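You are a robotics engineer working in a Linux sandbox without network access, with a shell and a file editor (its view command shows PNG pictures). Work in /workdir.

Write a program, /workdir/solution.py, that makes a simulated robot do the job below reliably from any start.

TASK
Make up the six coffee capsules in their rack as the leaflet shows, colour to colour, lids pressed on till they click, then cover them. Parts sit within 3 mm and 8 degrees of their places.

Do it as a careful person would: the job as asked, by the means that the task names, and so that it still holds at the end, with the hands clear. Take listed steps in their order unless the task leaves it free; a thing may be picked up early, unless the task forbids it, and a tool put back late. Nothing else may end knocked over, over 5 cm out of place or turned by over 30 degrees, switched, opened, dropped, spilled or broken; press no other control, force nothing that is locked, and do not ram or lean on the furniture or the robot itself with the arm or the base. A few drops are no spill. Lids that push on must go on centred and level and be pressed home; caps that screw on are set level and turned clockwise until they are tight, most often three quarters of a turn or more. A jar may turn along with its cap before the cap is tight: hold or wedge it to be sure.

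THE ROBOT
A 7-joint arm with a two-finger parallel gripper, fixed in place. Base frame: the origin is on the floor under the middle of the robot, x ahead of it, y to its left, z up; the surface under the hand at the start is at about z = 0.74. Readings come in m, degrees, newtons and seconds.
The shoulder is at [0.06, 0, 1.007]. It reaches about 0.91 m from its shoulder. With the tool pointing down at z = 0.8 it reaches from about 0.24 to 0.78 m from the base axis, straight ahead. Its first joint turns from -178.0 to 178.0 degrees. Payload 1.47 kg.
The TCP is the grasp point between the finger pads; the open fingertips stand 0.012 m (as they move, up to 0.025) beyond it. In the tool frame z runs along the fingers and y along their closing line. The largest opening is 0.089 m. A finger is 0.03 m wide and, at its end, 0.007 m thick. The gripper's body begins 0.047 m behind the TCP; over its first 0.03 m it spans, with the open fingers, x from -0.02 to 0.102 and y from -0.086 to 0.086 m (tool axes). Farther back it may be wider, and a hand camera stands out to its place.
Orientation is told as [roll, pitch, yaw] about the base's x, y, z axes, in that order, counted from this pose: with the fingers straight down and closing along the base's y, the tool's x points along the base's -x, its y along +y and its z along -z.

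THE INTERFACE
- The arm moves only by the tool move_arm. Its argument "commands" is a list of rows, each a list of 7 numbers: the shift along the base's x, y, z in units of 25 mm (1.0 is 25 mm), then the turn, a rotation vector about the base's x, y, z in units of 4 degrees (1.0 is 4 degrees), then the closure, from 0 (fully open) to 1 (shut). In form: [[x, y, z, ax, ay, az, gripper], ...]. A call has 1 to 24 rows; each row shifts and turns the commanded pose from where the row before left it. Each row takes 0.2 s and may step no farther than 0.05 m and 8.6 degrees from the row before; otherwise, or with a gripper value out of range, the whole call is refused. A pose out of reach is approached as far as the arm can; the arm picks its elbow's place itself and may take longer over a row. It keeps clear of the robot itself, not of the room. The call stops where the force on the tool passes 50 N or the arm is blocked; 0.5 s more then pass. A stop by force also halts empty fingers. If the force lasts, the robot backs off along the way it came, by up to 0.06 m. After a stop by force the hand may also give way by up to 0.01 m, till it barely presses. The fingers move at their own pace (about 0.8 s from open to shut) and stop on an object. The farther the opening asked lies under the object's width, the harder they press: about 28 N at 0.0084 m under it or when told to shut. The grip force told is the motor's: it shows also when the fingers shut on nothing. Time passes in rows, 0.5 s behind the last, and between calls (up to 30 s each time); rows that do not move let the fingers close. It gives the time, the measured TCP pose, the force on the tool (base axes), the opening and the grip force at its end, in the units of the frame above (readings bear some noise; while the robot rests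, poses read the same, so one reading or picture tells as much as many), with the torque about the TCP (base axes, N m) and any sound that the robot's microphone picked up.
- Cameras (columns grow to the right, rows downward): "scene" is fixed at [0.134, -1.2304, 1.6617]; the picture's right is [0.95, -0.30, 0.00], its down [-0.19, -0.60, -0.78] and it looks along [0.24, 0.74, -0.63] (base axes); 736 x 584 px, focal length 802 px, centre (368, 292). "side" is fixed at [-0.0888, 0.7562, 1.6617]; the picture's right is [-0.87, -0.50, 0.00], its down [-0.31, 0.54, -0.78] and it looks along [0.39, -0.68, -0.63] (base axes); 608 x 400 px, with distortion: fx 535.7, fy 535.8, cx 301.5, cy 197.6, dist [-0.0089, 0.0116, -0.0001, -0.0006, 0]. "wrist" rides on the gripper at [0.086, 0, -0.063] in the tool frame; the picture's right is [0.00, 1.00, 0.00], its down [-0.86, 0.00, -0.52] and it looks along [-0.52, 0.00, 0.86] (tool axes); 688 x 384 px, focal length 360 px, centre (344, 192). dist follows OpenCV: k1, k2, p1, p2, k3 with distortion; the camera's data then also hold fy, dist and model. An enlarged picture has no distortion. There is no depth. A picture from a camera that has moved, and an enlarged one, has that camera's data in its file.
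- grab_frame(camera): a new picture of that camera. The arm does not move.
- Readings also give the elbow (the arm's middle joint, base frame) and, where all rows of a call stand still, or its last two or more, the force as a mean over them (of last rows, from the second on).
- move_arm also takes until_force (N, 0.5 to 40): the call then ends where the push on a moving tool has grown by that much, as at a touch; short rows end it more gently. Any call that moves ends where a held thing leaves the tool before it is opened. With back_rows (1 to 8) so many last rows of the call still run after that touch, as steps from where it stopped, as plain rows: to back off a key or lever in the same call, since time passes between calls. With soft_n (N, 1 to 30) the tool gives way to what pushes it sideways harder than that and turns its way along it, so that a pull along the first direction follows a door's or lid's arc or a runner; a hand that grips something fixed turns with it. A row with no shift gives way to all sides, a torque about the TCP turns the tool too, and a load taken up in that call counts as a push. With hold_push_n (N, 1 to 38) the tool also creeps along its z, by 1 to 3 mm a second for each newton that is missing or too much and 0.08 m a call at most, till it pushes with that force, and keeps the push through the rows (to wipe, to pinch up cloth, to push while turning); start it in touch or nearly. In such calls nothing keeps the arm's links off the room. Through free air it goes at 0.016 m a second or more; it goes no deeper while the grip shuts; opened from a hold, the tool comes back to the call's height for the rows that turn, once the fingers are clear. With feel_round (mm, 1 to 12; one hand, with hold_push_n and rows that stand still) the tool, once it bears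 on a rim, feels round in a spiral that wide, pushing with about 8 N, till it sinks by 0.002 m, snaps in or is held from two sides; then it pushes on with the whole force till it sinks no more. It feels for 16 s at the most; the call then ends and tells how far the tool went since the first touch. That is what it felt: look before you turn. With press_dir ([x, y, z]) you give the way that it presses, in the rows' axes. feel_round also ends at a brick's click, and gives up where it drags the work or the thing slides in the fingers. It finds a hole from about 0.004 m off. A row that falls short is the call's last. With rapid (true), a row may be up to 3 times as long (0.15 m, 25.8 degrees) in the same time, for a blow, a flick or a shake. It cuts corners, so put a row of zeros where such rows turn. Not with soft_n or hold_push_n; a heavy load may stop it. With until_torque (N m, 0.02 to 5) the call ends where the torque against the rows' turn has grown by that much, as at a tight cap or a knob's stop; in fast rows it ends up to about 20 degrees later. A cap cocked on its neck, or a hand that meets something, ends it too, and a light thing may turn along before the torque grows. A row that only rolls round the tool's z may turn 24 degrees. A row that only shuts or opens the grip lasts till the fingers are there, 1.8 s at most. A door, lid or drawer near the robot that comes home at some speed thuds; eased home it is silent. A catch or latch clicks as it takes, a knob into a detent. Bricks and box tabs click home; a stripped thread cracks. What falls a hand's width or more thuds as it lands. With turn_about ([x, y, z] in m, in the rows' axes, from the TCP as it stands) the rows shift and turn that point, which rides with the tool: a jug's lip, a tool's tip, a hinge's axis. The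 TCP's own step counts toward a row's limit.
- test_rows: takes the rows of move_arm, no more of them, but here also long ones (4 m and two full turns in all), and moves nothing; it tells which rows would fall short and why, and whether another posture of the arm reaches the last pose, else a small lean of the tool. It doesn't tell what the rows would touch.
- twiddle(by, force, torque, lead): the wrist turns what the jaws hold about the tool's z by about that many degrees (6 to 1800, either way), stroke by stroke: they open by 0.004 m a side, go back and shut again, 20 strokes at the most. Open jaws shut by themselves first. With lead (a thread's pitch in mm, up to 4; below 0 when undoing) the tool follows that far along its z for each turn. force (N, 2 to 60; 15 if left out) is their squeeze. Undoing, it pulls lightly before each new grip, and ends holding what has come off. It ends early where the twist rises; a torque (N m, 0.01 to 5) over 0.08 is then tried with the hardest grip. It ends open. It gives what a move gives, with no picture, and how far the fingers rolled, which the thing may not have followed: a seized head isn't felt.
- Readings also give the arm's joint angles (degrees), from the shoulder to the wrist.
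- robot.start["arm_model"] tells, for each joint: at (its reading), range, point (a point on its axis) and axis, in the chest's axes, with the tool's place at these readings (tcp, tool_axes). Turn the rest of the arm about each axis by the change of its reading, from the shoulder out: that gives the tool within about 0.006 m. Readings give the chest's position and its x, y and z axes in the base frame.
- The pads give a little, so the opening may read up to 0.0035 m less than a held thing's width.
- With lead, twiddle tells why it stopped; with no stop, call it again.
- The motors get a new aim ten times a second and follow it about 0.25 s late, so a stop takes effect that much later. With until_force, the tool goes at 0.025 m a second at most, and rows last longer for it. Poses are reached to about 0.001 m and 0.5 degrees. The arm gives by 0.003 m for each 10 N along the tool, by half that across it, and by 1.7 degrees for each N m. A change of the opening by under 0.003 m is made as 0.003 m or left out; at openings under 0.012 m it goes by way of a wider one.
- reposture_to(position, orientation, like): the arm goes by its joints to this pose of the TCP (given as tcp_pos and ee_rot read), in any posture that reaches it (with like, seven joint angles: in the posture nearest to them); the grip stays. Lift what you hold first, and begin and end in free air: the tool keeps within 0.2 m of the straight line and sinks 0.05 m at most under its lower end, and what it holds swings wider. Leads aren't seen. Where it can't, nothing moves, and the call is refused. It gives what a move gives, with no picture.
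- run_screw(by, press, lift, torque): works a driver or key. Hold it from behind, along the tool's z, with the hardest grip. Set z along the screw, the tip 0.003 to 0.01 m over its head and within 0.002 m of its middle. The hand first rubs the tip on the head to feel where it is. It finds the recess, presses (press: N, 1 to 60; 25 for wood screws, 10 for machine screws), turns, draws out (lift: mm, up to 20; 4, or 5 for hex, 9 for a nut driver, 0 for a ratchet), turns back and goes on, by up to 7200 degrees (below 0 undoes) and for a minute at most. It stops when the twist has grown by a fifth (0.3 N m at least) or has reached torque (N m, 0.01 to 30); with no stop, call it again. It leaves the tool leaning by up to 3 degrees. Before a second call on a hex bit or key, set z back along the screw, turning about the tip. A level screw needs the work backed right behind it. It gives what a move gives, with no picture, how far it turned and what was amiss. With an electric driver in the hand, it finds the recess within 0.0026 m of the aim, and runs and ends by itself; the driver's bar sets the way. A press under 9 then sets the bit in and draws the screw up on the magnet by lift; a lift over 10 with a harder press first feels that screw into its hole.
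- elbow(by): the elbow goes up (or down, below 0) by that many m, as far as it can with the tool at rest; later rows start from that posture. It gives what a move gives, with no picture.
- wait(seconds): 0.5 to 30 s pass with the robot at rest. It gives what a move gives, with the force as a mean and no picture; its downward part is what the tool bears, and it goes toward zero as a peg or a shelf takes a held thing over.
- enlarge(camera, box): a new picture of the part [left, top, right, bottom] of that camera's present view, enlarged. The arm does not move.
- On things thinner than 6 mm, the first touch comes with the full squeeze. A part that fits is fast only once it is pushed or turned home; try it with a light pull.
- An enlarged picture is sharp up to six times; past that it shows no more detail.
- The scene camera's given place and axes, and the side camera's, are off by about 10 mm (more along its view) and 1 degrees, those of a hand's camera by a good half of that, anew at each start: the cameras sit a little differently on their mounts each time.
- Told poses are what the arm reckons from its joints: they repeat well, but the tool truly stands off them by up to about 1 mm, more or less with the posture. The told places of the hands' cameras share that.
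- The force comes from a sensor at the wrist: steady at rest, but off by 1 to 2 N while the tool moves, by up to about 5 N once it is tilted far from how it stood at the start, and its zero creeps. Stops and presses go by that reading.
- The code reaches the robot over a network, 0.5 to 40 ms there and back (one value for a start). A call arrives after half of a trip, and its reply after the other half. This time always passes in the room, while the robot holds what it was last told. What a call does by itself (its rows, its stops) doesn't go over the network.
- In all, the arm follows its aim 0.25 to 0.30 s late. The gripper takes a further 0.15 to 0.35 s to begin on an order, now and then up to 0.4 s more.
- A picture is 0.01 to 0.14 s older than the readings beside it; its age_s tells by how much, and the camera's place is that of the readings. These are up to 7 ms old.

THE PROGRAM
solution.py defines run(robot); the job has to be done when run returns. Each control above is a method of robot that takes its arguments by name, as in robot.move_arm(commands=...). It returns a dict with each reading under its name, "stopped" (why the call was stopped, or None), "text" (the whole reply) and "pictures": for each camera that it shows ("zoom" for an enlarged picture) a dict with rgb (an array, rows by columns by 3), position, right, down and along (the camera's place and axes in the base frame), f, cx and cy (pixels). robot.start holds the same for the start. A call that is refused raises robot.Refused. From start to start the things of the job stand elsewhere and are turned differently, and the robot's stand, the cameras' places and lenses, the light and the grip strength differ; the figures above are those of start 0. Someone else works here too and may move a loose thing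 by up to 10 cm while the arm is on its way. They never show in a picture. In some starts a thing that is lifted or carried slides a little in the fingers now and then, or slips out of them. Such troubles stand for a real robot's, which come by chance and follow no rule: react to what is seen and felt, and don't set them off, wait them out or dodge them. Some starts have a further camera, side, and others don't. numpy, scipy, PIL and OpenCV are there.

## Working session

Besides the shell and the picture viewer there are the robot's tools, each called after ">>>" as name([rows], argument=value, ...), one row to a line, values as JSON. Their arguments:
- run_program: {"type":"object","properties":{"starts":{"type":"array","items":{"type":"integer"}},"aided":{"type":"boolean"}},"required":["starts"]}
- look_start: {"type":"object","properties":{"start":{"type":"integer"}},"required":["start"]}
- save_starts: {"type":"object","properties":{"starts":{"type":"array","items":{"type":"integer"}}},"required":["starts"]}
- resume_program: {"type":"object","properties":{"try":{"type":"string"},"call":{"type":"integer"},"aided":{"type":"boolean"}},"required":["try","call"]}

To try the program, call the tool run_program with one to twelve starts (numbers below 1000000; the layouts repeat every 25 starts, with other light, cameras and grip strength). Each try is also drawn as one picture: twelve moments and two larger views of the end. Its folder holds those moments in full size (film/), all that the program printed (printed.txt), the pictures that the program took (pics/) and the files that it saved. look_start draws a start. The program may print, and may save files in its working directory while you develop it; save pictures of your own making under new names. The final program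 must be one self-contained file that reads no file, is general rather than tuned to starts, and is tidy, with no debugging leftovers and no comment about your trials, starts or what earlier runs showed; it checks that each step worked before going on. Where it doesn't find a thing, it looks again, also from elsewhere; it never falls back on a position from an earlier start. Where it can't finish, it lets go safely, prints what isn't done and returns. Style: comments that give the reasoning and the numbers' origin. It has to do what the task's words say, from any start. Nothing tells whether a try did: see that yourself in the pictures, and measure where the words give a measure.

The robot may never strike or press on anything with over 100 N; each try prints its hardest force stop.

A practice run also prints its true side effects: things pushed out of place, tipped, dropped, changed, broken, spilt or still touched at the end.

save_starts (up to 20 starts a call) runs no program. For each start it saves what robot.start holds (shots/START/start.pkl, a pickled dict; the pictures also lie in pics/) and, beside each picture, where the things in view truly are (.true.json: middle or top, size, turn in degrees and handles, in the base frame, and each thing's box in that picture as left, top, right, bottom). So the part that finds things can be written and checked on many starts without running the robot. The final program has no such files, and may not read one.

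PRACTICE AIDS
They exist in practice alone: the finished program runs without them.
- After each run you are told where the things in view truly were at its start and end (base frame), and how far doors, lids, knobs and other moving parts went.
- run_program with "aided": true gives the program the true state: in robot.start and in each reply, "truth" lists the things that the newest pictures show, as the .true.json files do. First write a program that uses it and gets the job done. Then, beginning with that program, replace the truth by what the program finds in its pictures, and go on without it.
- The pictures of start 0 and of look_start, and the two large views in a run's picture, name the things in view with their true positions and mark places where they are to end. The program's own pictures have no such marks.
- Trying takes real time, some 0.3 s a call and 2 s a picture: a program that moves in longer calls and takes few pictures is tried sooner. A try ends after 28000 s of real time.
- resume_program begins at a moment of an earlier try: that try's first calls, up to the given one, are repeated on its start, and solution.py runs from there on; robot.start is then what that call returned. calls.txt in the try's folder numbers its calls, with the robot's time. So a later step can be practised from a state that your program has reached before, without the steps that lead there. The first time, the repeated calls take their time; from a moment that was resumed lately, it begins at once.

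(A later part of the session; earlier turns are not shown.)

View /tmp/a.png

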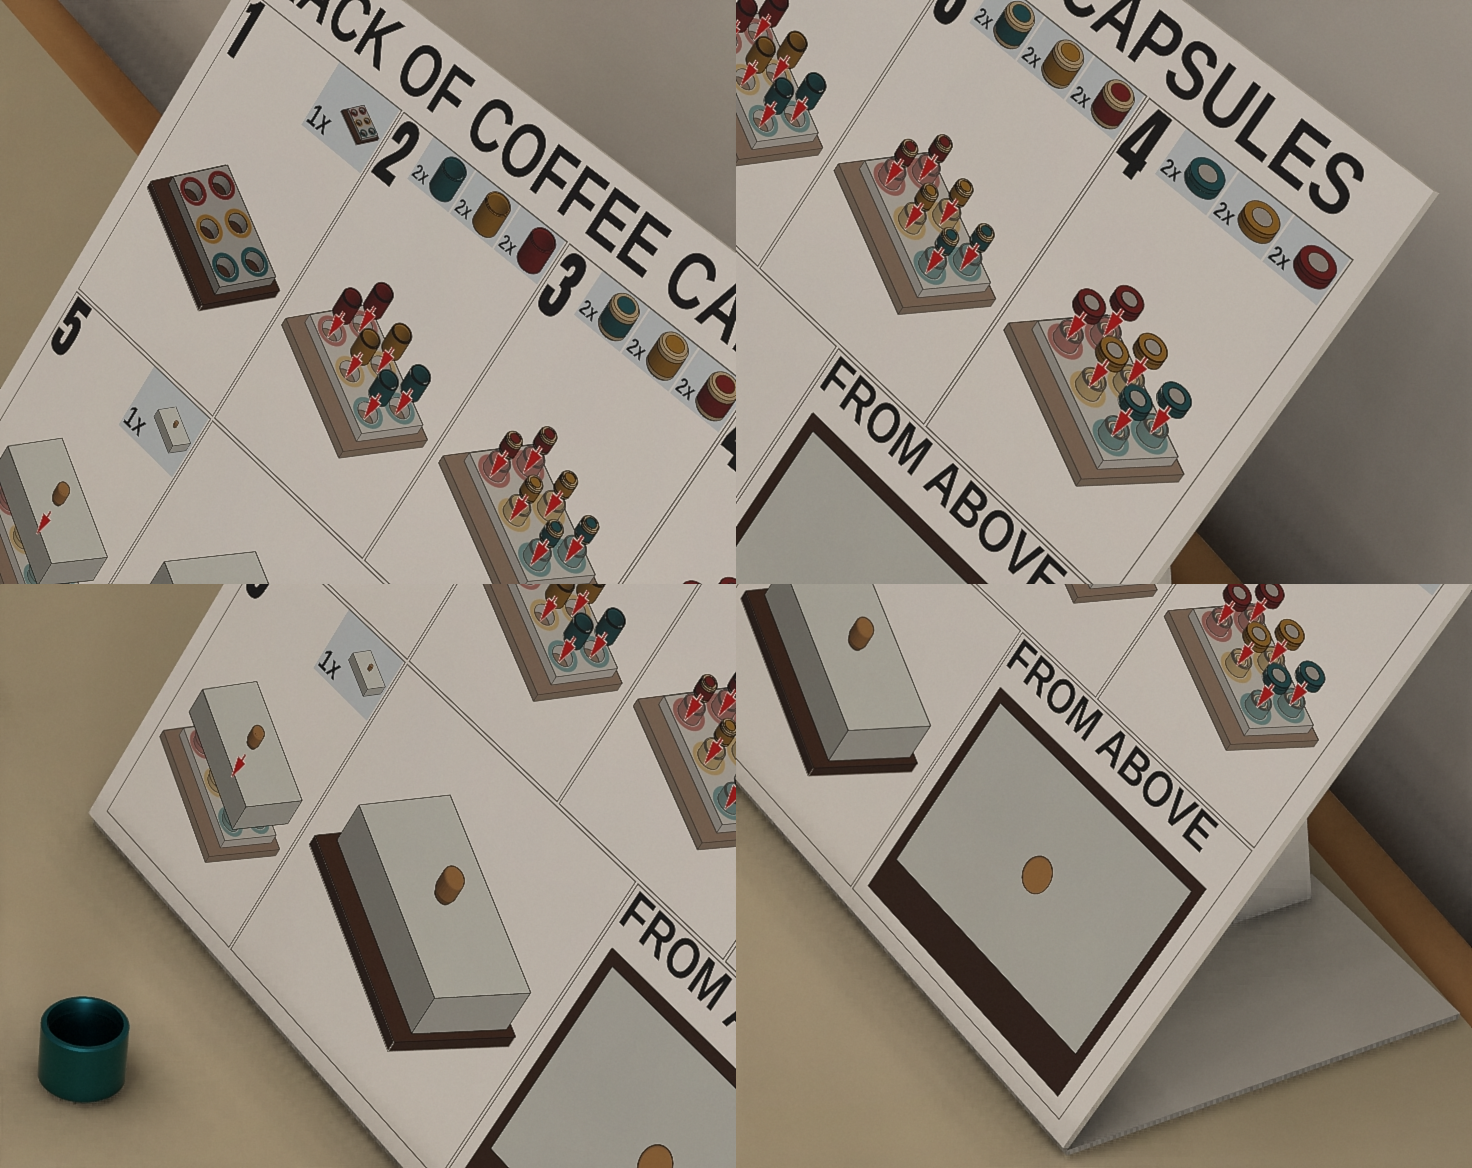

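View /tmp/b.png

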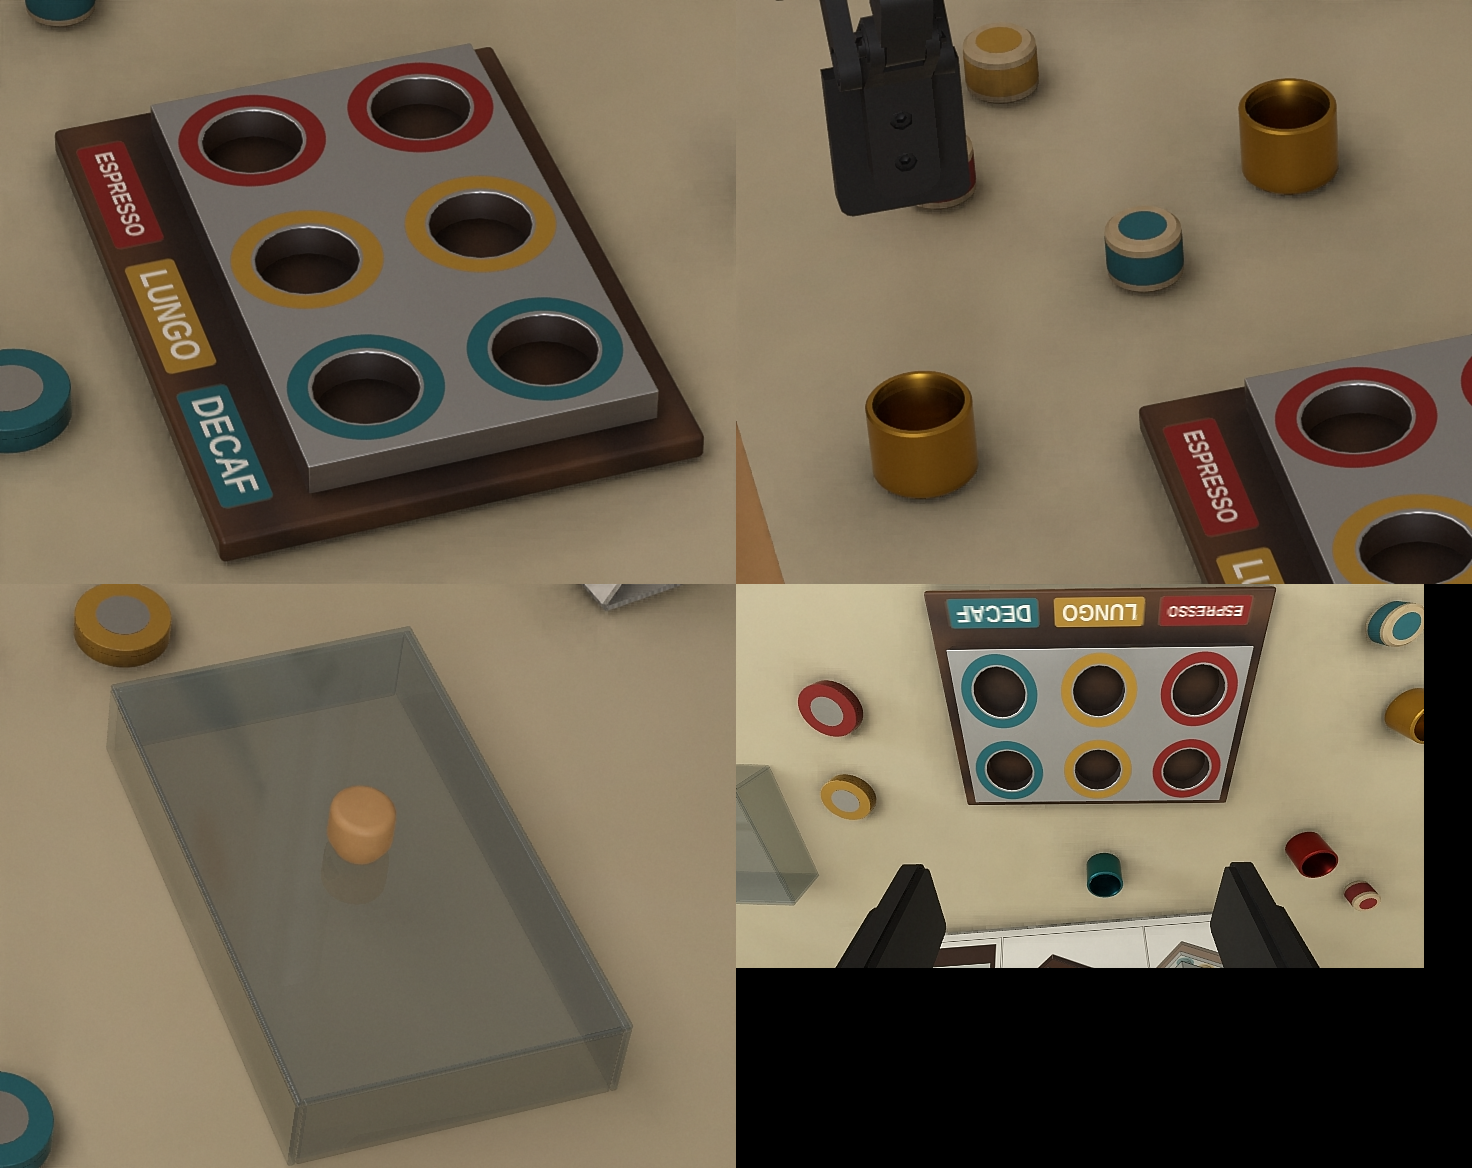

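```bash
mkdir -p /workdir/dev; cd /workdir/dev; cat > base0.py <<'E'
import numpy as np, pickle, time
from scipy.spatial.transform import Rotation as Rot
R0=np.diag([-1.,1,-1])
SH=np.array([0.06,0.0])
def ori(yaw,lean=0.0):
    # lean>0: fingers swing toward the camera's side
    return Rot.from_euler('z',yaw,degrees=True).as_matrix()@Rot.from_euler('y',lean,degrees=True).as_matrix()@R0
def rd(r):
    return np.array(r['tcp_pos']),Rot.from_euler('xyz',r['ee_rot'],degrees=True).as_matrix()@R0
def brief(r):
    return ' | '.join(l for l in r['text'].split('\n') if not l.startswith('chest') and not l.startswith('elbow'))
class Arm:
    def __init__(s,robot):
        s.rb=robot; s.r=robot.start; s.p,s.R=rd(s.r); s.g=0.; s.log=[]
    def upd(s,r):
        s.r=r; s.p,s.R=rd(r); return r
    def go(s,p,R=None,g=None,step=0.04,rstep=8,hold=0,**kw):
        p=np.array(p,float); R=s.R if R is None else R
        if g is not None: s.g=g
        d=p-s.p; w=Rot.from_matrix(R@s.R.T).as_rotvec(degrees=True)
        n=max(1,int(np.ceil(max(np.linalg.norm(d)/step,np.linalg.norm(w)/rstep))))
        rows=[[*map(float,d/n/0.025),*map(float,w/n/4),float(s.g)]]*n+[[0,0,0,0,0,0,float(s.g)]]*hold
        for i in range(0,len(rows),24):
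            r=s.upd(s.rb.move_arm(commands=rows[i:i+24],**kw))
            if r['stopped']: break
        return r
    def grip(s,g):
        s.g=g; return s.upd(s.rb.move_arm(commands=[[0,0,0,0,0,0,float(g)]]))
    def repo(s,p,yaw,lean=0):
        th=np.degrees(np.arctan2(p[1],p[0]-0.06))
        q7=(th-yaw+180+180)%360-180
        e=Rot.from_matrix(ori(yaw,lean)@R0.T).as_euler('xyz',degrees=True)
        return s.upd(s.rb.reposture_to(position=[float(x) for x in p],orientation=[float(x) for x in e],like=[float(th),-5,0,100,0,75,float(q7)]))
    def shot(s,tag,box=None,cam='wrist'):
        r=s.rb.grab_frame(camera=cam) if box is None else s.rb.enlarge(camera=cam,box=box)
        pic=list(r['pictures'].values())[0]
        s.log.append(dict(tag=tag,pic=pic,p=s.p.copy(),R=s.R.copy(),gap=s.r['finger_gap'],q=s.r['joint angles'],truth=r.get('truth')))
        return pic
    def save(s):
        pickle.dump(s.log,open('log.pkl','wb'))
E
cat > ex1.py <<'E'
def run(robot):
    a=Arm(robot)
    T=robot.start['truth']
    c=np.array([t['centre'] for t in T])
    az=np.degrees(np.arctan2(c[:,1],c[:,0]-0.06))
    lo,hi=az.min()-25,az.max()+15
    first=True
    for th in np.arange(lo,hi,20):
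        p=[0.06+0.45*np.cos(np.radians(th)),0.45*np.sin(np.radians(th)),1.12]
        if first: r=a.repo(p,th+90); first=False
        else: r=a.go(p,ori(th+90))
        print(np.round(p,4),th+90,brief(r))
        a.shot('survey')
    a.save()
E
cat base0.py ex1.py > ../solution.py
```

```text
(no output)
```

>>> run_program(starts=[0,1,2,3,4,5,6,7,8,9,10,11], aided=true)

```text
start 0: the program ran to its end; ended at 11 s after 16 calls; force stops 0; side effects: none; picture: runs/003_start0/film.png
truly, at the start (base frame, m): red capsule cup middle [0.425, 0.173, 0.753], turned 86.0 degrees; red coffee pad middle [0.322, 0.054, 0.749], turned 12.0 degrees; red capsule cup middle [0.569, -0.007, 0.753], turned 32.0 degrees; red coffee pad middle [0.628, 0.064, 0.749], turned -147.0 degrees; gold capsule cup middle [0.438, 0.031, 0.753], turned -86.0 degrees; gold coffee pad middle [0.227, -0.245, 0.749], turned 164.0 degrees; gold capsule cup middle [0.287, -0.09, 0.753], turned -67.0 degrees; gold coffee pad middle [0.356, 0.109, 0.749], turned -95.0 degrees; teal capsule cup middle [0.503, 0.159, 0.753], turned -46.0 degrees; teal coffee pad middle [0.397, 0.275, 0.749], turned -163.0 degrees; teal capsule cup middle [0.593, -0.192, 0.753], turned 50.0 degrees; teal coffee pad middle [0.377, -0.012, 0.749], turned -59.0 degrees; clear cover middle [0.536, -0.569, 0.769], turned 87.0 degrees; red capsule lid middle [0.431, -0.394, 0.745], turned 23.0 degrees; red capsule lid middle [0.306, -0.398, 0.745], turned 90.0 degrees; gold capsule lid middle [0.308, -0.487, 0.745], turned -178.0 degrees
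truly, at the end (base frame, m): red capsule cup middle [0.425, 0.173, 0.753], turned 86.0 degrees; red coffee pad middle [0.322, 0.054, 0.749], turned 12.0 degrees; red capsule cup middle [0.569, -0.007, 0.753], turned 32.0 degrees; red coffee pad middle [0.628, 0.064, 0.749], turned -147.0 degrees; gold capsule cup middle [0.438, 0.031, 0.753], turned -86.0 degrees; gold coffee pad middle [0.227, -0.245, 0.749], turned 164.0 degrees; gold capsule cup middle [0.287, -0.09, 0.753], turned -67.0 degrees; gold coffee pad middle [0.356, 0.109, 0.749], turned -95.0 degrees; teal capsule cup middle [0.503, 0.159, 0.753], turned -46.0 degrees; teal coffee pad middle [0.397, 0.275, 0.749], turned -163.0 degrees; teal capsule cup middle [0.593, -0.192, 0.753], turned 50.0 degrees; teal coffee pad middle [0.377, -0.012, 0.749], turned -59.0 degrees; clear cover middle [0.536, -0.569, 0.769], turned 87.0 degrees; red capsule lid middle [0.431, -0.394, 0.745], turned 23.0 degrees; red capsule lid middle [0.306, -0.398, 0.745], turned 90.0 degrees; gold capsule lid middle [0.308, -0.487, 0.745], turned -178.0 degrees
6, 0.03, -0.01] | finger_gap: 0.0889 | finger_force: 0.2 | joint angles: [-86.8, -4.7, -1.2, 97.0, -0.1, 87.5, 89.9]
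[ 0.2285 -0.4173  1.12  ] 21.987025556995945 t: 3.0 | tcp_pos: [0.2286, -0.4169, 1.1203] | ee_rot: [-0.1, 0.3, 21.7] | wrist_force: [-0.1, -0.5, -0.3] | ft_torque: [0.06, 0.0, 0.01] | finger_gap: 0.0889 | finger_force: 0.1 | joint angles: [-75.3, -4.8, 7.1, 97.0, 0.3, 87.7, 90.0] | joints allow a turn about the tool's z of: [80.0, -260.0]
[ 0.361  -0.3345  1.12  ] 41.987025556995945 t: 4.6 | tcp_pos: [0.3618, -0.3342, 1.1198] | ee_rot: [0.1, -0.3, 42.2] | wrist_force: [-0.2, 0.1, 0.1] | ft_torque: [-0.04, 0.01, 0.0] | finger_gap: 0.0889 | finger_force: 0.0 | joint angles: [-64.4, -4.7, 15.4, 96.9, 1.6, 87.7, 88.6] | joints allow a turn about the tool's z of: [80.0, -260.0]
[ 0.4573 -0.2114  1.12  ] 61.987025556995945 t: 6.0 | tcp_pos: [0.4572, -0.2109, 1.1196] | ee_rot: [-0.1, 0.2, 62.1] | wrist_force: [0.2, 0.1, 0.0] | ft_torque: [-0.04, 0.02, 0.0] | finger_gap: 0.0889 | finger_force: 0.0 | joint angles: [-53.7, -5.3, 24.2, 97.2, 2.0, 87.6, 88.2] | joints allow a turn about the tool's z of: [90.0, -260.0]
[ 0.5056 -0.0627  1.12  ] 81.98702555699595 t: 7.4 | tcp_pos: [0.5049, -0.0622, 1.1204] | ee_rot: [0.1, -0.3, 81.9] | wrist_force: [0.0, 0.7, -0.2] | ft_torque: [-0.09, 0.02, -0.01] | finger_gap: 0.0889 | finger_force: 0.1 | joint angles: [-49.3, -6.1, 38.3, 96.9, 4.0, 88.0, 86.8] | joints allow a turn about the tool's z of: [90.0, -260.0]
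[0.5002 0.0935 1.12  ] 101.98702555699595 t: 8.8 | tcp_pos: [0.5006, 0.0924, 1.1195] | ee_rot: [0.2, 0.0, 101.8] | wrist_force: [0.2, 0.2, 0.3] | ft_torque: [-0.03, 0.03, -0.01] | finger_gap: 0.0889 | finger_force: 0.1 | joint angles: [-38.4, -6.7, 46.6, 96.7, 4.8, 88.1, 86.1] | joints allow a turn about the tool's z of: [130.0, -260.0]
[0.4417 0.2384 1.12  ] 121.98702555699595 t: 10.1 | tcp_pos: [0.4417, 0.238, 1.1199] | ee_rot: [0.1, 0.3, 122.1] | wrist_force: [0.5, -0.1, 0.1] | ft_torque: [-0.01, 0.07, 0.0] | finger_gap: 0.0889 | finger_force: 0.0 | joint angles: [-31.9, -9.4, 58.0, 96.8, 7.7, 88.3, 83.4] | joints allow a turn about the tool's z of: [130.0, -260.0]
[0.3371 0.3545 1.12  ] 141.98702555699595 t: 11.5 | tcp_pos: [0.3378, 0.3547, 1.1209] | ee_rot: [0.0, -0.2, 141.8] | wrist_force: [0.0, 0.2, -0.1] | ft_torque: [-0.03, 0.0, -0.02] | finger_gap: 0.0889 | finger_force: 0.1 | joint angles: [-24.8, -13.9, 66.8, 96.3, 13.0, 89.4, 79.4] | joints allow a turn about the tool's z of: [90.0, -260.0]

start 1: the program ran to its end; ended at 17 s after 16 calls; force stops 0; side effects: none; picture: runs/003_start1/film.png
truly, at the start (base frame, m): red capsule cup middle [0.36, 0.279, 0.753], turned 36.0 degrees; red coffee pad middle [0.462, 0.367, 0.749], turned 4.0 degrees; red capsule cup middle [0.565, 0.23, 0.753], turned 74.0 degrees; red coffee pad middle [0.274, -0.027, 0.749], turned 11.0 degrees; gold capsule cup middle [0.423, 0.155, 0.753], turned 134.0 degrees; gold coffee pad middle [0.326, 0.426, 0.749], turned 52.0 degrees; gold capsule cup middle [0.321, 0.196, 0.753], turned 31.0 degrees; gold coffee pad middle [0.527, 0.175, 0.749], turned -168.0 degrees; teal capsule cup middle [0.514, 0.369, 0.753], turned -106.0 degrees; teal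 coffee pad middle [0.294, 0.077, 0.749], turned 153.0 degrees; teal capsule cup middle [0.249, 0.22, 0.753], turned 59.0 degrees; teal coffee pad middle [0.565, -0.036, 0.749], turned 67.0 degrees; clear cover middle [0.537, -0.283, 0.769], turned 179.0 degrees; red capsule lid middle [0.394, -0.451, 0.745], turned 83.0 degrees; red capsule lid middle [0.305, -0.113, 0.745], turned -89.0 degrees; gold capsule lid middle [0.375, -0.311, 0.745], turned 89.0 degrees
truly, at the end (base frame, m): red capsule cup middle [0.36, 0.279, 0.753], turned 36.0 degrees; red coffee pad middle [0.462, 0.367, 0.749], turned 4.0 degrees; red capsule cup middle [0.565, 0.23, 0.753], turned 74.0 degrees; red coffee pad middle [0.274, -0.027, 0.749], turned 11.0 degrees; gold capsule cup middle [0.423, 0.155, 0.753], turned 134.0 degrees; gold coffee pad middle [0.326, 0.426, 0.749], turned 52.0 degrees; gold capsule cup middle [0.321, 0.196, 0.753], turned 31.0 degrees; gold coffee pad middle [0.527, 0.175, 0.749], turned -168.0 degrees; teal capsule cup middle [0.514, 0.369, 0.753], turned -106.0 degrees; teal coffee pad middle [0.294, 0.077, 0.749], turned 153.0 degrees; teal capsule cup middle [0.249, 0.22, 0.753], turned 59.0 degrees; teal coffee pad middle [0.565, -0.036, 0.749], turned 67.0 degrees; clear cover middle [0.537, -0.283, 0.769], turned 179.0 degrees; red capsule lid middle [0.394, -0.451, 0.745], turned 83.0 degrees; red capsule lid middle [0.305, -0.113, 0.745], turned -89.0 degrees; gold capsule lid middle [0.375, -0.311, 0.745], turned 89.0 degrees
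1] | ft_torque: [0.02, 0.05, 0.0] | finger_gap: 0.0887 | finger_force: 0.1 | joint angles: [-70.9, -4.6, -7.2, 96.9, -0.5, 87.7, 90.5]
[ 0.2953 -0.3836  1.12  ] 31.52277849587118 t: 6.7 | tcp_pos: [0.296, -0.3835, 1.1206] | ee_rot: [0.0, 0.0, 31.8] | wrist_force: [0.2, -0.1, -0.1] | ft_torque: [0.01, 0.02, 0.01] | finger_gap: 0.0887 | finger_force: 0.1 | joint angles: [-60.1, -4.5, 1.6, 96.8, 0.1, 87.8, 89.7] | joints allow a turn about the tool's z of: [80.0, -260.0]
[ 0.4123 -0.28    1.12  ] 51.52277849587118 t: 8.1 | tcp_pos: [0.4126, -0.2798, 1.1198] | ee_rot: [-0.1, 0.0, 51.5] | wrist_force: [0.0, -0.3, 0.4] | ft_torque: [0.05, 0.0, 0.0] | finger_gap: 0.0887 | finger_force: 0.0 | joint angles: [-49.7, -4.8, 10.6, 97.1, 0.9, 87.5, 89.3] | joints allow a turn about the tool's z of: [80.0, -260.0]
[ 0.4868 -0.1426  1.12  ] 71.52277849587118 t: 9.4 | tcp_pos: [0.4871, -0.1415, 1.1203] | ee_rot: [0.0, 0.5, 71.4] | wrist_force: [0.0, 0.4, 0.0] | ft_torque: [-0.04, -0.01, 0.0] | finger_gap: 0.0887 | finger_force: 0.1 | joint angles: [-39.1, -4.9, 19.7, 96.9, 1.2, 87.8, 89.2] | joints allow a turn about the tool's z of: [80.0, -260.0]
[0.5098 0.012  1.12  ] 91.52277849587118 t: 11.6 | tcp_pos: [0.51, 0.0102, 1.1198] | ee_rot: [0.3, -0.5, 91.3] | wrist_force: [-0.2, -0.3, -0.6] | ft_torque: [0.04, -0.02, 0.0] | finger_gap: 0.0887 | finger_force: 0.0 | joint angles: [-28.9, -5.0, 28.1, 96.7, 2.9, 88.0, 87.7] | joints allow a turn about the tool's z of: [90.0, -260.0]
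[0.4786 0.1651 1.12  ] 111.52277849587118 t: 13.0 | tcp_pos: [0.4781, 0.1647, 1.1199] | ee_rot: [-0.3, 0.3, 111.6] | wrist_force: [-0.4, -0.8, 0.2] | ft_torque: [0.09, -0.06, 0.01] | finger_gap: 0.0887 | finger_force: 0.0 | joint angles: [-18.3, -6.4, 37.1, 97.4, 3.6, 87.4, 86.8] | joints allow a turn about the tool's z of: [90.0, -260.0]
[0.3969 0.2983 1.12  ] 131.5227784958712 t: 14.4 | tcp_pos: [0.397, 0.2993, 1.1192] | ee_rot: [0.1, 0.1, 131.6] | wrist_force: [0.0, -0.3, -0.2] | ft_torque: [0.06, -0.01, 0.01] | finger_gap: 0.0887 | finger_force: 0.1 | joint angles: [-8.3, -6.7, 46.3, 96.8, 4.8, 87.9, 86.0] | joints allow a turn about the tool's z of: [130.0, -260.0]
[0.2746 0.3956 1.12  ] 151.5227784958712 t: 16.6 | tcp_pos: [0.2755, 0.395, 1.1212] | ee_rot: [-0.2, -0.2, 151.4] | wrist_force: [0.1, 0.0, 0.0] | ft_torque: [0.0, 0.0, 0.0] | finger_gap: 0.0887 | finger_force: 0.1 | joint angles: [-3.2, -9.8, 58.1, 96.8, 8.5, 88.3, 83.0] | joints allow a turn about the tool's z of: [100.0, -260.0]

start 2: the program ran to its end; ended at 13 s after 16 calls; force stops 0; side effects: none; picture: runs/003_start2/film.png
truly, at the start (base frame, m): red capsule cup middle [0.319, -0.065, 0.753], turned -180.0 degrees; red coffee pad middle [0.303, 0.218, 0.749], turned 61.0 degrees; red capsule cup middle [0.506, 0.156, 0.753], turned 82.0 degrees; red coffee pad middle [0.672, 0.203, 0.749], turned 9.0 degrees; gold capsule cup middle [0.453, 0.038, 0.753], turned 166.0 degrees; gold coffee pad middle [0.474, -0.357, 0.749], turned -16.0 degrees; gold capsule cup middle [0.487, 0.22, 0.753], turned 5.0 degrees; gold coffee pad middle [0.582, 0.15, 0.749], turned 97.0 degrees; teal capsule cup middle [0.553, 0.057, 0.753], turned -69.0 degrees; teal coffee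 pad middle [0.376, 0.0, 0.749], turned -125.0 degrees; teal capsule cup middle [0.509, -0.011, 0.753], turned 98.0 degrees; teal coffee pad middle [0.37, -0.179, 0.749], turned -139.0 degrees; clear cover middle [0.7, -0.476, 0.769], turned 76.0 degrees; red capsule lid middle [0.354, -0.545, 0.745], turned 161.0 degrees; red capsule lid middle [0.349, -0.398, 0.745], turned -133.0 degrees; gold capsule lid middle [0.399, -0.634, 0.745], turned 93.0 degrees
truly, at the end (base frame, m): red capsule cup middle [0.319, -0.065, 0.753], turned -180.0 degrees; red coffee pad middle [0.303, 0.218, 0.749], turned 61.0 degrees; red capsule cup middle [0.506, 0.156, 0.753], turned 82.0 degrees; red coffee pad middle [0.672, 0.203, 0.749], turned 9.0 degrees; gold capsule cup middle [0.453, 0.038, 0.753], turned 166.0 degrees; gold coffee pad middle [0.474, -0.357, 0.749], turned -16.0 degrees; gold capsule cup middle [0.487, 0.22, 0.753], turned 5.0 degrees; gold coffee pad middle [0.582, 0.15, 0.749], turned 97.0 degrees; teal capsule cup middle [0.553, 0.057, 0.753], turned -69.0 degrees; teal coffee pad middle [0.376, 0.0, 0.749], turned -125.0 degrees; teal capsule cup middle [0.509, -0.011, 0.753], turned 98.0 degrees; teal coffee pad middle [0.37, -0.179, 0.749], turned -139.0 degrees; clear cover middle [0.7, -0.476, 0.769], turned 76.0 degrees; red capsule lid middle [0.354, -0.545, 0.745], turned 161.0 degrees; red capsule lid middle [0.349, -0.398, 0.745], turned -133.0 degrees; gold capsule lid middle [0.399, -0.634, 0.745], turned 93.0 degrees
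| ft_torque: [0.04, 0.09, 0.01] | finger_gap: 0.0887 | finger_force: 0.0 | joint angles: [-86.0, -4.7, -0.9, 97.0, -0.1, 87.7, 90.0]
[ 0.2368 -0.4138  1.12  ] 23.13342989549733 t: 3.1 | tcp_pos: [0.2386, -0.4137, 1.12] | ee_rot: [0.2, 0.2, 23.2] | wrist_force: [0.2, 0.0, 0.4] | ft_torque: [-0.01, 0.03, 0.0] | finger_gap: 0.0887 | finger_force: 0.0 | joint angles: [-74.5, -4.4, 7.5, 96.6, 0.4, 87.9, 89.8] | joints allow a turn about the tool's z of: [80.0, -260.0]
[ 0.3677 -0.3284  1.12  ] 43.13342989549733 t: 4.5 | tcp_pos: [0.367, -0.3289, 1.1196] | ee_rot: [-0.1, -0.4, 43.1] | wrist_force: [0.1, -0.4, 0.3] | ft_torque: [0.06, 0.02, 0.01] | finger_gap: 0.0887 | finger_force: 0.0 | joint angles: [-63.8, -5.0, 15.6, 97.2, 1.7, 87.5, 88.6] | joints allow a turn about the tool's z of: [80.0, -260.0]
[ 0.4614 -0.2034  1.12  ] 63.13342989549733 t: 5.8 | tcp_pos: [0.4623, -0.2037, 1.1209] | ee_rot: [-0.2, 0.3, 63.1] | wrist_force: [0.3, -0.1, 0.7] | ft_torque: [0.01, 0.02, 0.01] | finger_gap: 0.0887 | finger_force: 0.1 | joint angles: [-52.9, -5.2, 24.5, 96.9, 1.9, 87.6, 88.4] | joints allow a turn about the tool's z of: [90.0, -260.0]
[ 0.5068 -0.0538  1.12  ] 83.13342989549733 t: 8.0 | tcp_pos: [0.5059, -0.0539, 1.1196] | ee_rot: [-0.1, -0.2, 83.0] | wrist_force: [0.0, -0.1, 0.2] | ft_torque: [0.01, 0.0, 0.01] | finger_gap: 0.0887 | finger_force: 0.0 | joint angles: [-48.8, -6.5, 38.7, 97.4, 4.3, 87.6, 86.6] | joints allow a turn about the tool's z of: [90.0, -260.0]
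[0.4982 0.1022 1.12  ] 103.13342989549733 t: 9.4 | tcp_pos: [0.498, 0.1025, 1.1203] | ee_rot: [0.3, 0.3, 103.5] | wrist_force: [-0.1, -0.1, 0.2] | ft_torque: [0.01, -0.01, 0.0] | finger_gap: 0.0887 | finger_force: 0.1 | joint angles: [-37.7, -6.7, 47.3, 96.5, 4.6, 88.3, 85.8] | joints allow a turn about the tool's z of: [130.0, -260.0]
[0.4368 0.246  1.12  ] 123.13342989549733 t: 11.6 | tcp_pos: [0.4385, 0.246, 1.1197] | ee_rot: [0.2, -0.5, 122.8] | wrist_force: [-0.1, -0.2, 0.3] | ft_torque: [0.03, -0.01, 0.01] | finger_gap: 0.0887 | finger_force: 0.1 | joint angles: [-31.7, -8.9, 58.7, 96.5, 8.0, 88.4, 83.6] | joints allow a turn about the tool's z of: [130.0, -260.0]
[0.33 0.36 1.12] 143.13342989549733 t: 12.9 | tcp_pos: [0.3297, 0.3597, 1.12] | ee_rot: [-0.1, 0.3, 143.3] | wrist_force: [0.2, -0.1, -0.2] | ft_torque: [0.02, 0.03, 0.0] | finger_gap: 0.0887 | finger_force: 0.0 | joint angles: [-23.3, -14.7, 66.3, 96.8, 13.2, 89.1, 78.8] | joints allow a turn about the tool's z of: [90.0, -260.0]

start 3: the program ran to its end; ended at 12 s after 12 calls; force stops 0; side effects: none; picture: runs/003_start3/film.png
truly, at the start (base frame, m): red capsule cup middle [0.562, 0.318, 0.753], turned -134.0 degrees; red coffee pad middle [0.354, 0.283, 0.749], turned 160.0 degrees; red capsule cup middle [0.412, -0.03, 0.753], turned 23.0 degrees; red coffee pad middle [0.596, -0.147, 0.749], turned 32.0 degrees; gold capsule cup middle [0.357, 0.03, 0.753], turned -14.0 degrees; gold coffee pad middle [0.458, 0.314, 0.749], turned -147.0 degrees; gold capsule cup middle [0.475, 0.204, 0.753], turned -136.0 degrees; gold coffee pad middle [0.648, 0.236, 0.749], turned 112.0 degrees; teal capsule cup middle [0.655, 0.41, 0.753], turned 163.0 degrees; teal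 coffee pad middle [0.459, 0.401, 0.749], turned 147.0 degrees; teal capsule cup middle [0.407, 0.31, 0.753], turned -10.0 degrees; teal coffee pad middle [0.381, 0.138, 0.749], turned 152.0 degrees; clear cover middle [0.753, -0.283, 0.769], turned 125.0 degrees; red capsule lid middle [0.534, -0.17, 0.745], turned -144.0 degrees; red capsule lid middle [0.415, -0.105, 0.745], turned -81.0 degrees; gold capsule lid middle [0.437, -0.171, 0.745], turned -117.0 degrees
truly, at the end (base frame, m): red capsule cup middle [0.562, 0.318, 0.753], turned -134.0 degrees; red coffee pad middle [0.354, 0.283, 0.749], turned 160.0 degrees; red capsule cup middle [0.412, -0.03, 0.753], turned 23.0 degrees; red coffee pad middle [0.596, -0.147, 0.749], turned 32.0 degrees; gold capsule cup middle [0.357, 0.03, 0.753], turned -14.0 degrees; gold coffee pad middle [0.458, 0.314, 0.749], turned -147.0 degrees; gold capsule cup middle [0.475, 0.204, 0.753], turned -136.0 degrees; gold coffee pad middle [0.648, 0.236, 0.749], turned 112.0 degrees; teal capsule cup middle [0.655, 0.41, 0.753], turned 163.0 degrees; teal coffee pad middle [0.459, 0.401, 0.749], turned 147.0 degrees; teal capsule cup middle [0.407, 0.31, 0.753], turned -10.0 degrees; teal coffee pad middle [0.381, 0.138, 0.749], turned 152.0 degrees; clear cover middle [0.753, -0.283, 0.769], turned 125.0 degrees; red capsule lid middle [0.534, -0.17, 0.745], turned -144.0 degrees; red capsule lid middle [0.415, -0.105, 0.745], turned -81.0 degrees; gold capsule lid middle [0.437, -0.171, 0.745], turned -117.0 degrees
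[ 0.3529 -0.3417  1.12  ] 40.60186350610866 t: 5.3 | tcp_pos: [0.3525, -0.3417, 1.1199] | ee_rot: [-0.1, 0.1, 40.6] | wrist_force: [0.0, 0.2, 0.1] | ft_torque: [-0.03, 0.0, -0.01] | finger_gap: 0.0888 | finger_force: 0.1 | joint angles: [-43.2, -4.8, -5.8, 97.1, -0.6, 87.6, 90.4]
[ 0.4521 -0.2209  1.12  ] 60.60186350610866 t: 6.7 | tcp_pos: [0.4522, -0.2215, 1.1202] | ee_rot: [0.0, 0.2, 60.6] | wrist_force: [0.0, -0.1, 0.2] | ft_torque: [0.03, -0.01, -0.01] | finger_gap: 0.0888 | finger_force: 0.0 | joint angles: [-33.2, -4.6, 3.6, 96.9, 0.1, 87.7, 89.9] | joints allow a turn about the tool's z of: [80.0, -260.0]
[ 0.504  -0.0735  1.12  ] 80.60186350610866 t: 8.1 | tcp_pos: [0.5046, -0.0729, 1.1202] | ee_rot: [0.0, 0.0, 80.6] | wrist_force: [0.0, 0.1, 0.0] | ft_torque: [-0.02, -0.01, 0.0] | finger_gap: 0.0888 | finger_force: 0.1 | joint angles: [-23.1, -4.7, 12.9, 96.9, 1.1, 87.7, 89.2] | joints allow a turn about the tool's z of: [80.0, -260.0]
[0.5023 0.0828 1.12  ] 100.60186350610866 t: 9.6 | tcp_pos: [0.5014, 0.0839, 1.1195] | ee_rot: [0.3, -0.3, 100.7] | wrist_force: [0.1, 0.2, 0.2] | ft_torque: [-0.01, -0.01, 0.0] | finger_gap: 0.0888 | finger_force: 0.1 | joint angles: [-13.0, -4.9, 22.2, 96.8, 2.2, 88.0, 88.3] | joints allow a turn about the tool's z of: [90.0, -260.0]
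[0.4473 0.2291 1.12  ] 120.60186350610866 t: 11.0 | tcp_pos: [0.4474, 0.2278, 1.1203] | ee_rot: [-0.1, 0.1, 120.6] | wrist_force: [0.0, 0.1, 0.1] | ft_torque: [-0.01, 0.0, -0.01] | finger_gap: 0.0888 | finger_force: 0.1 | joint angles: [-9.6, -6.1, 37.3, 97.1, 3.6, 87.8, 86.8] | joints allow a turn about the tool's z of: [90.0, -260.0]
[0.3456 0.3477 1.12  ] 140.60186350610866 t: 12.4 | tcp_pos: [0.3456, 0.3483, 1.12] | ee_rot: [0.1, -0.2, 140.4] | wrist_force: [0.1, -0.1, 0.0] | ft_torque: [0.02, 0.0, 0.0] | finger_gap: 0.0888 | finger_force: 0.1 | joint angles: [0.1, -6.8, 46.7, 96.8, 5.1, 88.0, 86.1] | joints allow a turn about the tool's z of: [110.0, -260.0]

start 4: the program ran to its end; ended at 11 s after 12 calls; force stops 0; side effects: none; picture: runs/003_start4/film.png
truly, at the start (base frame, m): red capsule cup middle [0.138, 0.628, 0.753], turned 31.0 degrees; red coffee pad middle [0.495, 0.677, 0.749], turned -121.0 degrees; red capsule cup middle [0.435, 0.545, 0.753], turned 123.0 degrees; red coffee pad middle [0.356, 0.578, 0.749], turned -137.0 degrees; gold capsule cup middle [0.281, 0.426, 0.753], turned 115.0 degrees; gold coffee pad middle [0.255, 0.372, 0.749], turned -145.0 degrees; gold capsule cup middle [0.334, 0.696, 0.753], turned -113.0 degrees; gold coffee pad middle [0.541, 0.523, 0.749], turned -154.0 degrees; teal capsule cup middle [0.316, 0.326, 0.753], turned 95.0 degrees; teal coffee pad middle [0.202, 0.426, 0.749], turned -39.0 degrees; teal capsule cup middle [0.206, 0.61, 0.753], turned -53.0 degrees; teal coffee pad middle [0.247, 0.475, 0.749], turned 76.0 degrees; clear cover middle [0.812, 0.272, 0.769], turned -52.0 degrees; red capsule lid middle [0.64, 0.074, 0.745], turned -157.0 degrees; red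 capsule lid middle [0.484, 0.124, 0.745], turned -23.0 degrees; gold capsule lid middle [0.709, 0.141, 0.745], turned -87.0 degrees
truly, at the end (base frame, m): red capsule cup middle [0.138, 0.628, 0.753], turned 31.0 degrees; red coffee pad middle [0.495, 0.677, 0.749], turned -121.0 degrees; red capsule cup middle [0.435, 0.545, 0.753], turned 123.0 degrees; red coffee pad middle [0.356, 0.578, 0.749], turned -137.0 degrees; gold capsule cup middle [0.281, 0.426, 0.753], turned 115.0 degrees; gold coffee pad middle [0.255, 0.372, 0.749], turned -145.0 degrees; gold capsule cup middle [0.334, 0.696, 0.753], turned -113.0 degrees; gold coffee pad middle [0.541, 0.523, 0.749], turned -154.0 degrees; teal capsule cup middle [0.316, 0.326, 0.753], turned 95.0 degrees; teal coffee pad middle [0.202, 0.426, 0.749], turned -39.0 degrees; teal capsule cup middle [0.206, 0.61, 0.753], turned -53.0 degrees; teal coffee pad middle [0.247, 0.475, 0.749], turned 76.0 degrees; clear cover middle [0.812, 0.272, 0.769], turned -52.0 degrees; red capsule lid middle [0.64, 0.074, 0.745], turned -157.0 degrees; red capsule lid middle [0.484, 0.124, 0.745], turned -23.0 degrees; gold capsule lid middle [0.709, 0.141, 0.745], turned -87.0 degrees
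[ 0.4886 -0.137   1.12  ] 72.27086867580627 t: 2.2 | tcp_pos: [0.4891, -0.1373, 1.1195] | ee_rot: [0.2, 0.2, 72.1] | wrist_force: [0.0, 0.4, 0.0] | ft_torque: [-0.06, 0.0, 0.0] | finger_gap: 0.0888 | finger_force: 0.0 | joint angles: [-21.4, -4.4, 3.5, 96.8, 0.1, 87.8, 90.0]
[0.5096 0.0178 1.12  ] 92.27086867580627 t: 3.6 | tcp_pos: [0.5088, 0.0187, 1.1203] | ee_rot: [-0.1, 0.0, 92.5] | wrist_force: [-0.1, 0.3, 0.0] | ft_torque: [-0.04, -0.02, 0.01] | finger_gap: 0.0888 | finger_force: 0.1 | joint angles: [-11.6, -5.0, 13.1, 97.2, 1.2, 87.6, 88.9] | joints allow a turn about the tool's z of: [80.0, -260.0]
[0.4764 0.1705 1.12  ] 112.27086867580627 t: 5.8 | tcp_pos: [0.4772, 0.169, 1.12] | ee_rot: [-0.1, 0.0, 111.9] | wrist_force: [-0.1, 0.2, 0.1] | ft_torque: [-0.03, -0.01, 0.0] | finger_gap: 0.0888 | finger_force: 0.1 | joint angles: [-2.0, -5.2, 22.5, 97.1, 2.0, 87.6, 88.5] | joints allow a turn about the tool's z of: [80.0, -260.0]
[0.393  0.3027 1.12  ] 132.27086867580627 t: 7.3 | tcp_pos: [0.3926, 0.303, 1.1196] | ee_rot: [0.2, -0.3, 132.4] | wrist_force: [-0.2, 0.1, 0.0] | ft_torque: [-0.02, -0.04, 0.01] | finger_gap: 0.0888 | finger_force: 0.0 | joint angles: [7.8, -5.4, 32.3, 96.8, 3.2, 87.9, 87.3] | joints allow a turn about the tool's z of: [90.0, -260.0]
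[0.2694 0.3983 1.12  ] 152.27086867580627 t: 8.9 | tcp_pos: [0.2687, 0.3982, 1.1206] | ee_rot: [-0.1, 0.3, 152.2] | wrist_force: [0.1, 0.3, -0.1] | ft_torque: [-0.05, 0.02, 0.0] | finger_gap: 0.0888 | finger_force: 0.1 | joint angles: [17.2, -6.6, 42.0, 97.0, 4.1, 87.7, 86.6] | joints allow a turn about the tool's z of: [90.0, -260.0]
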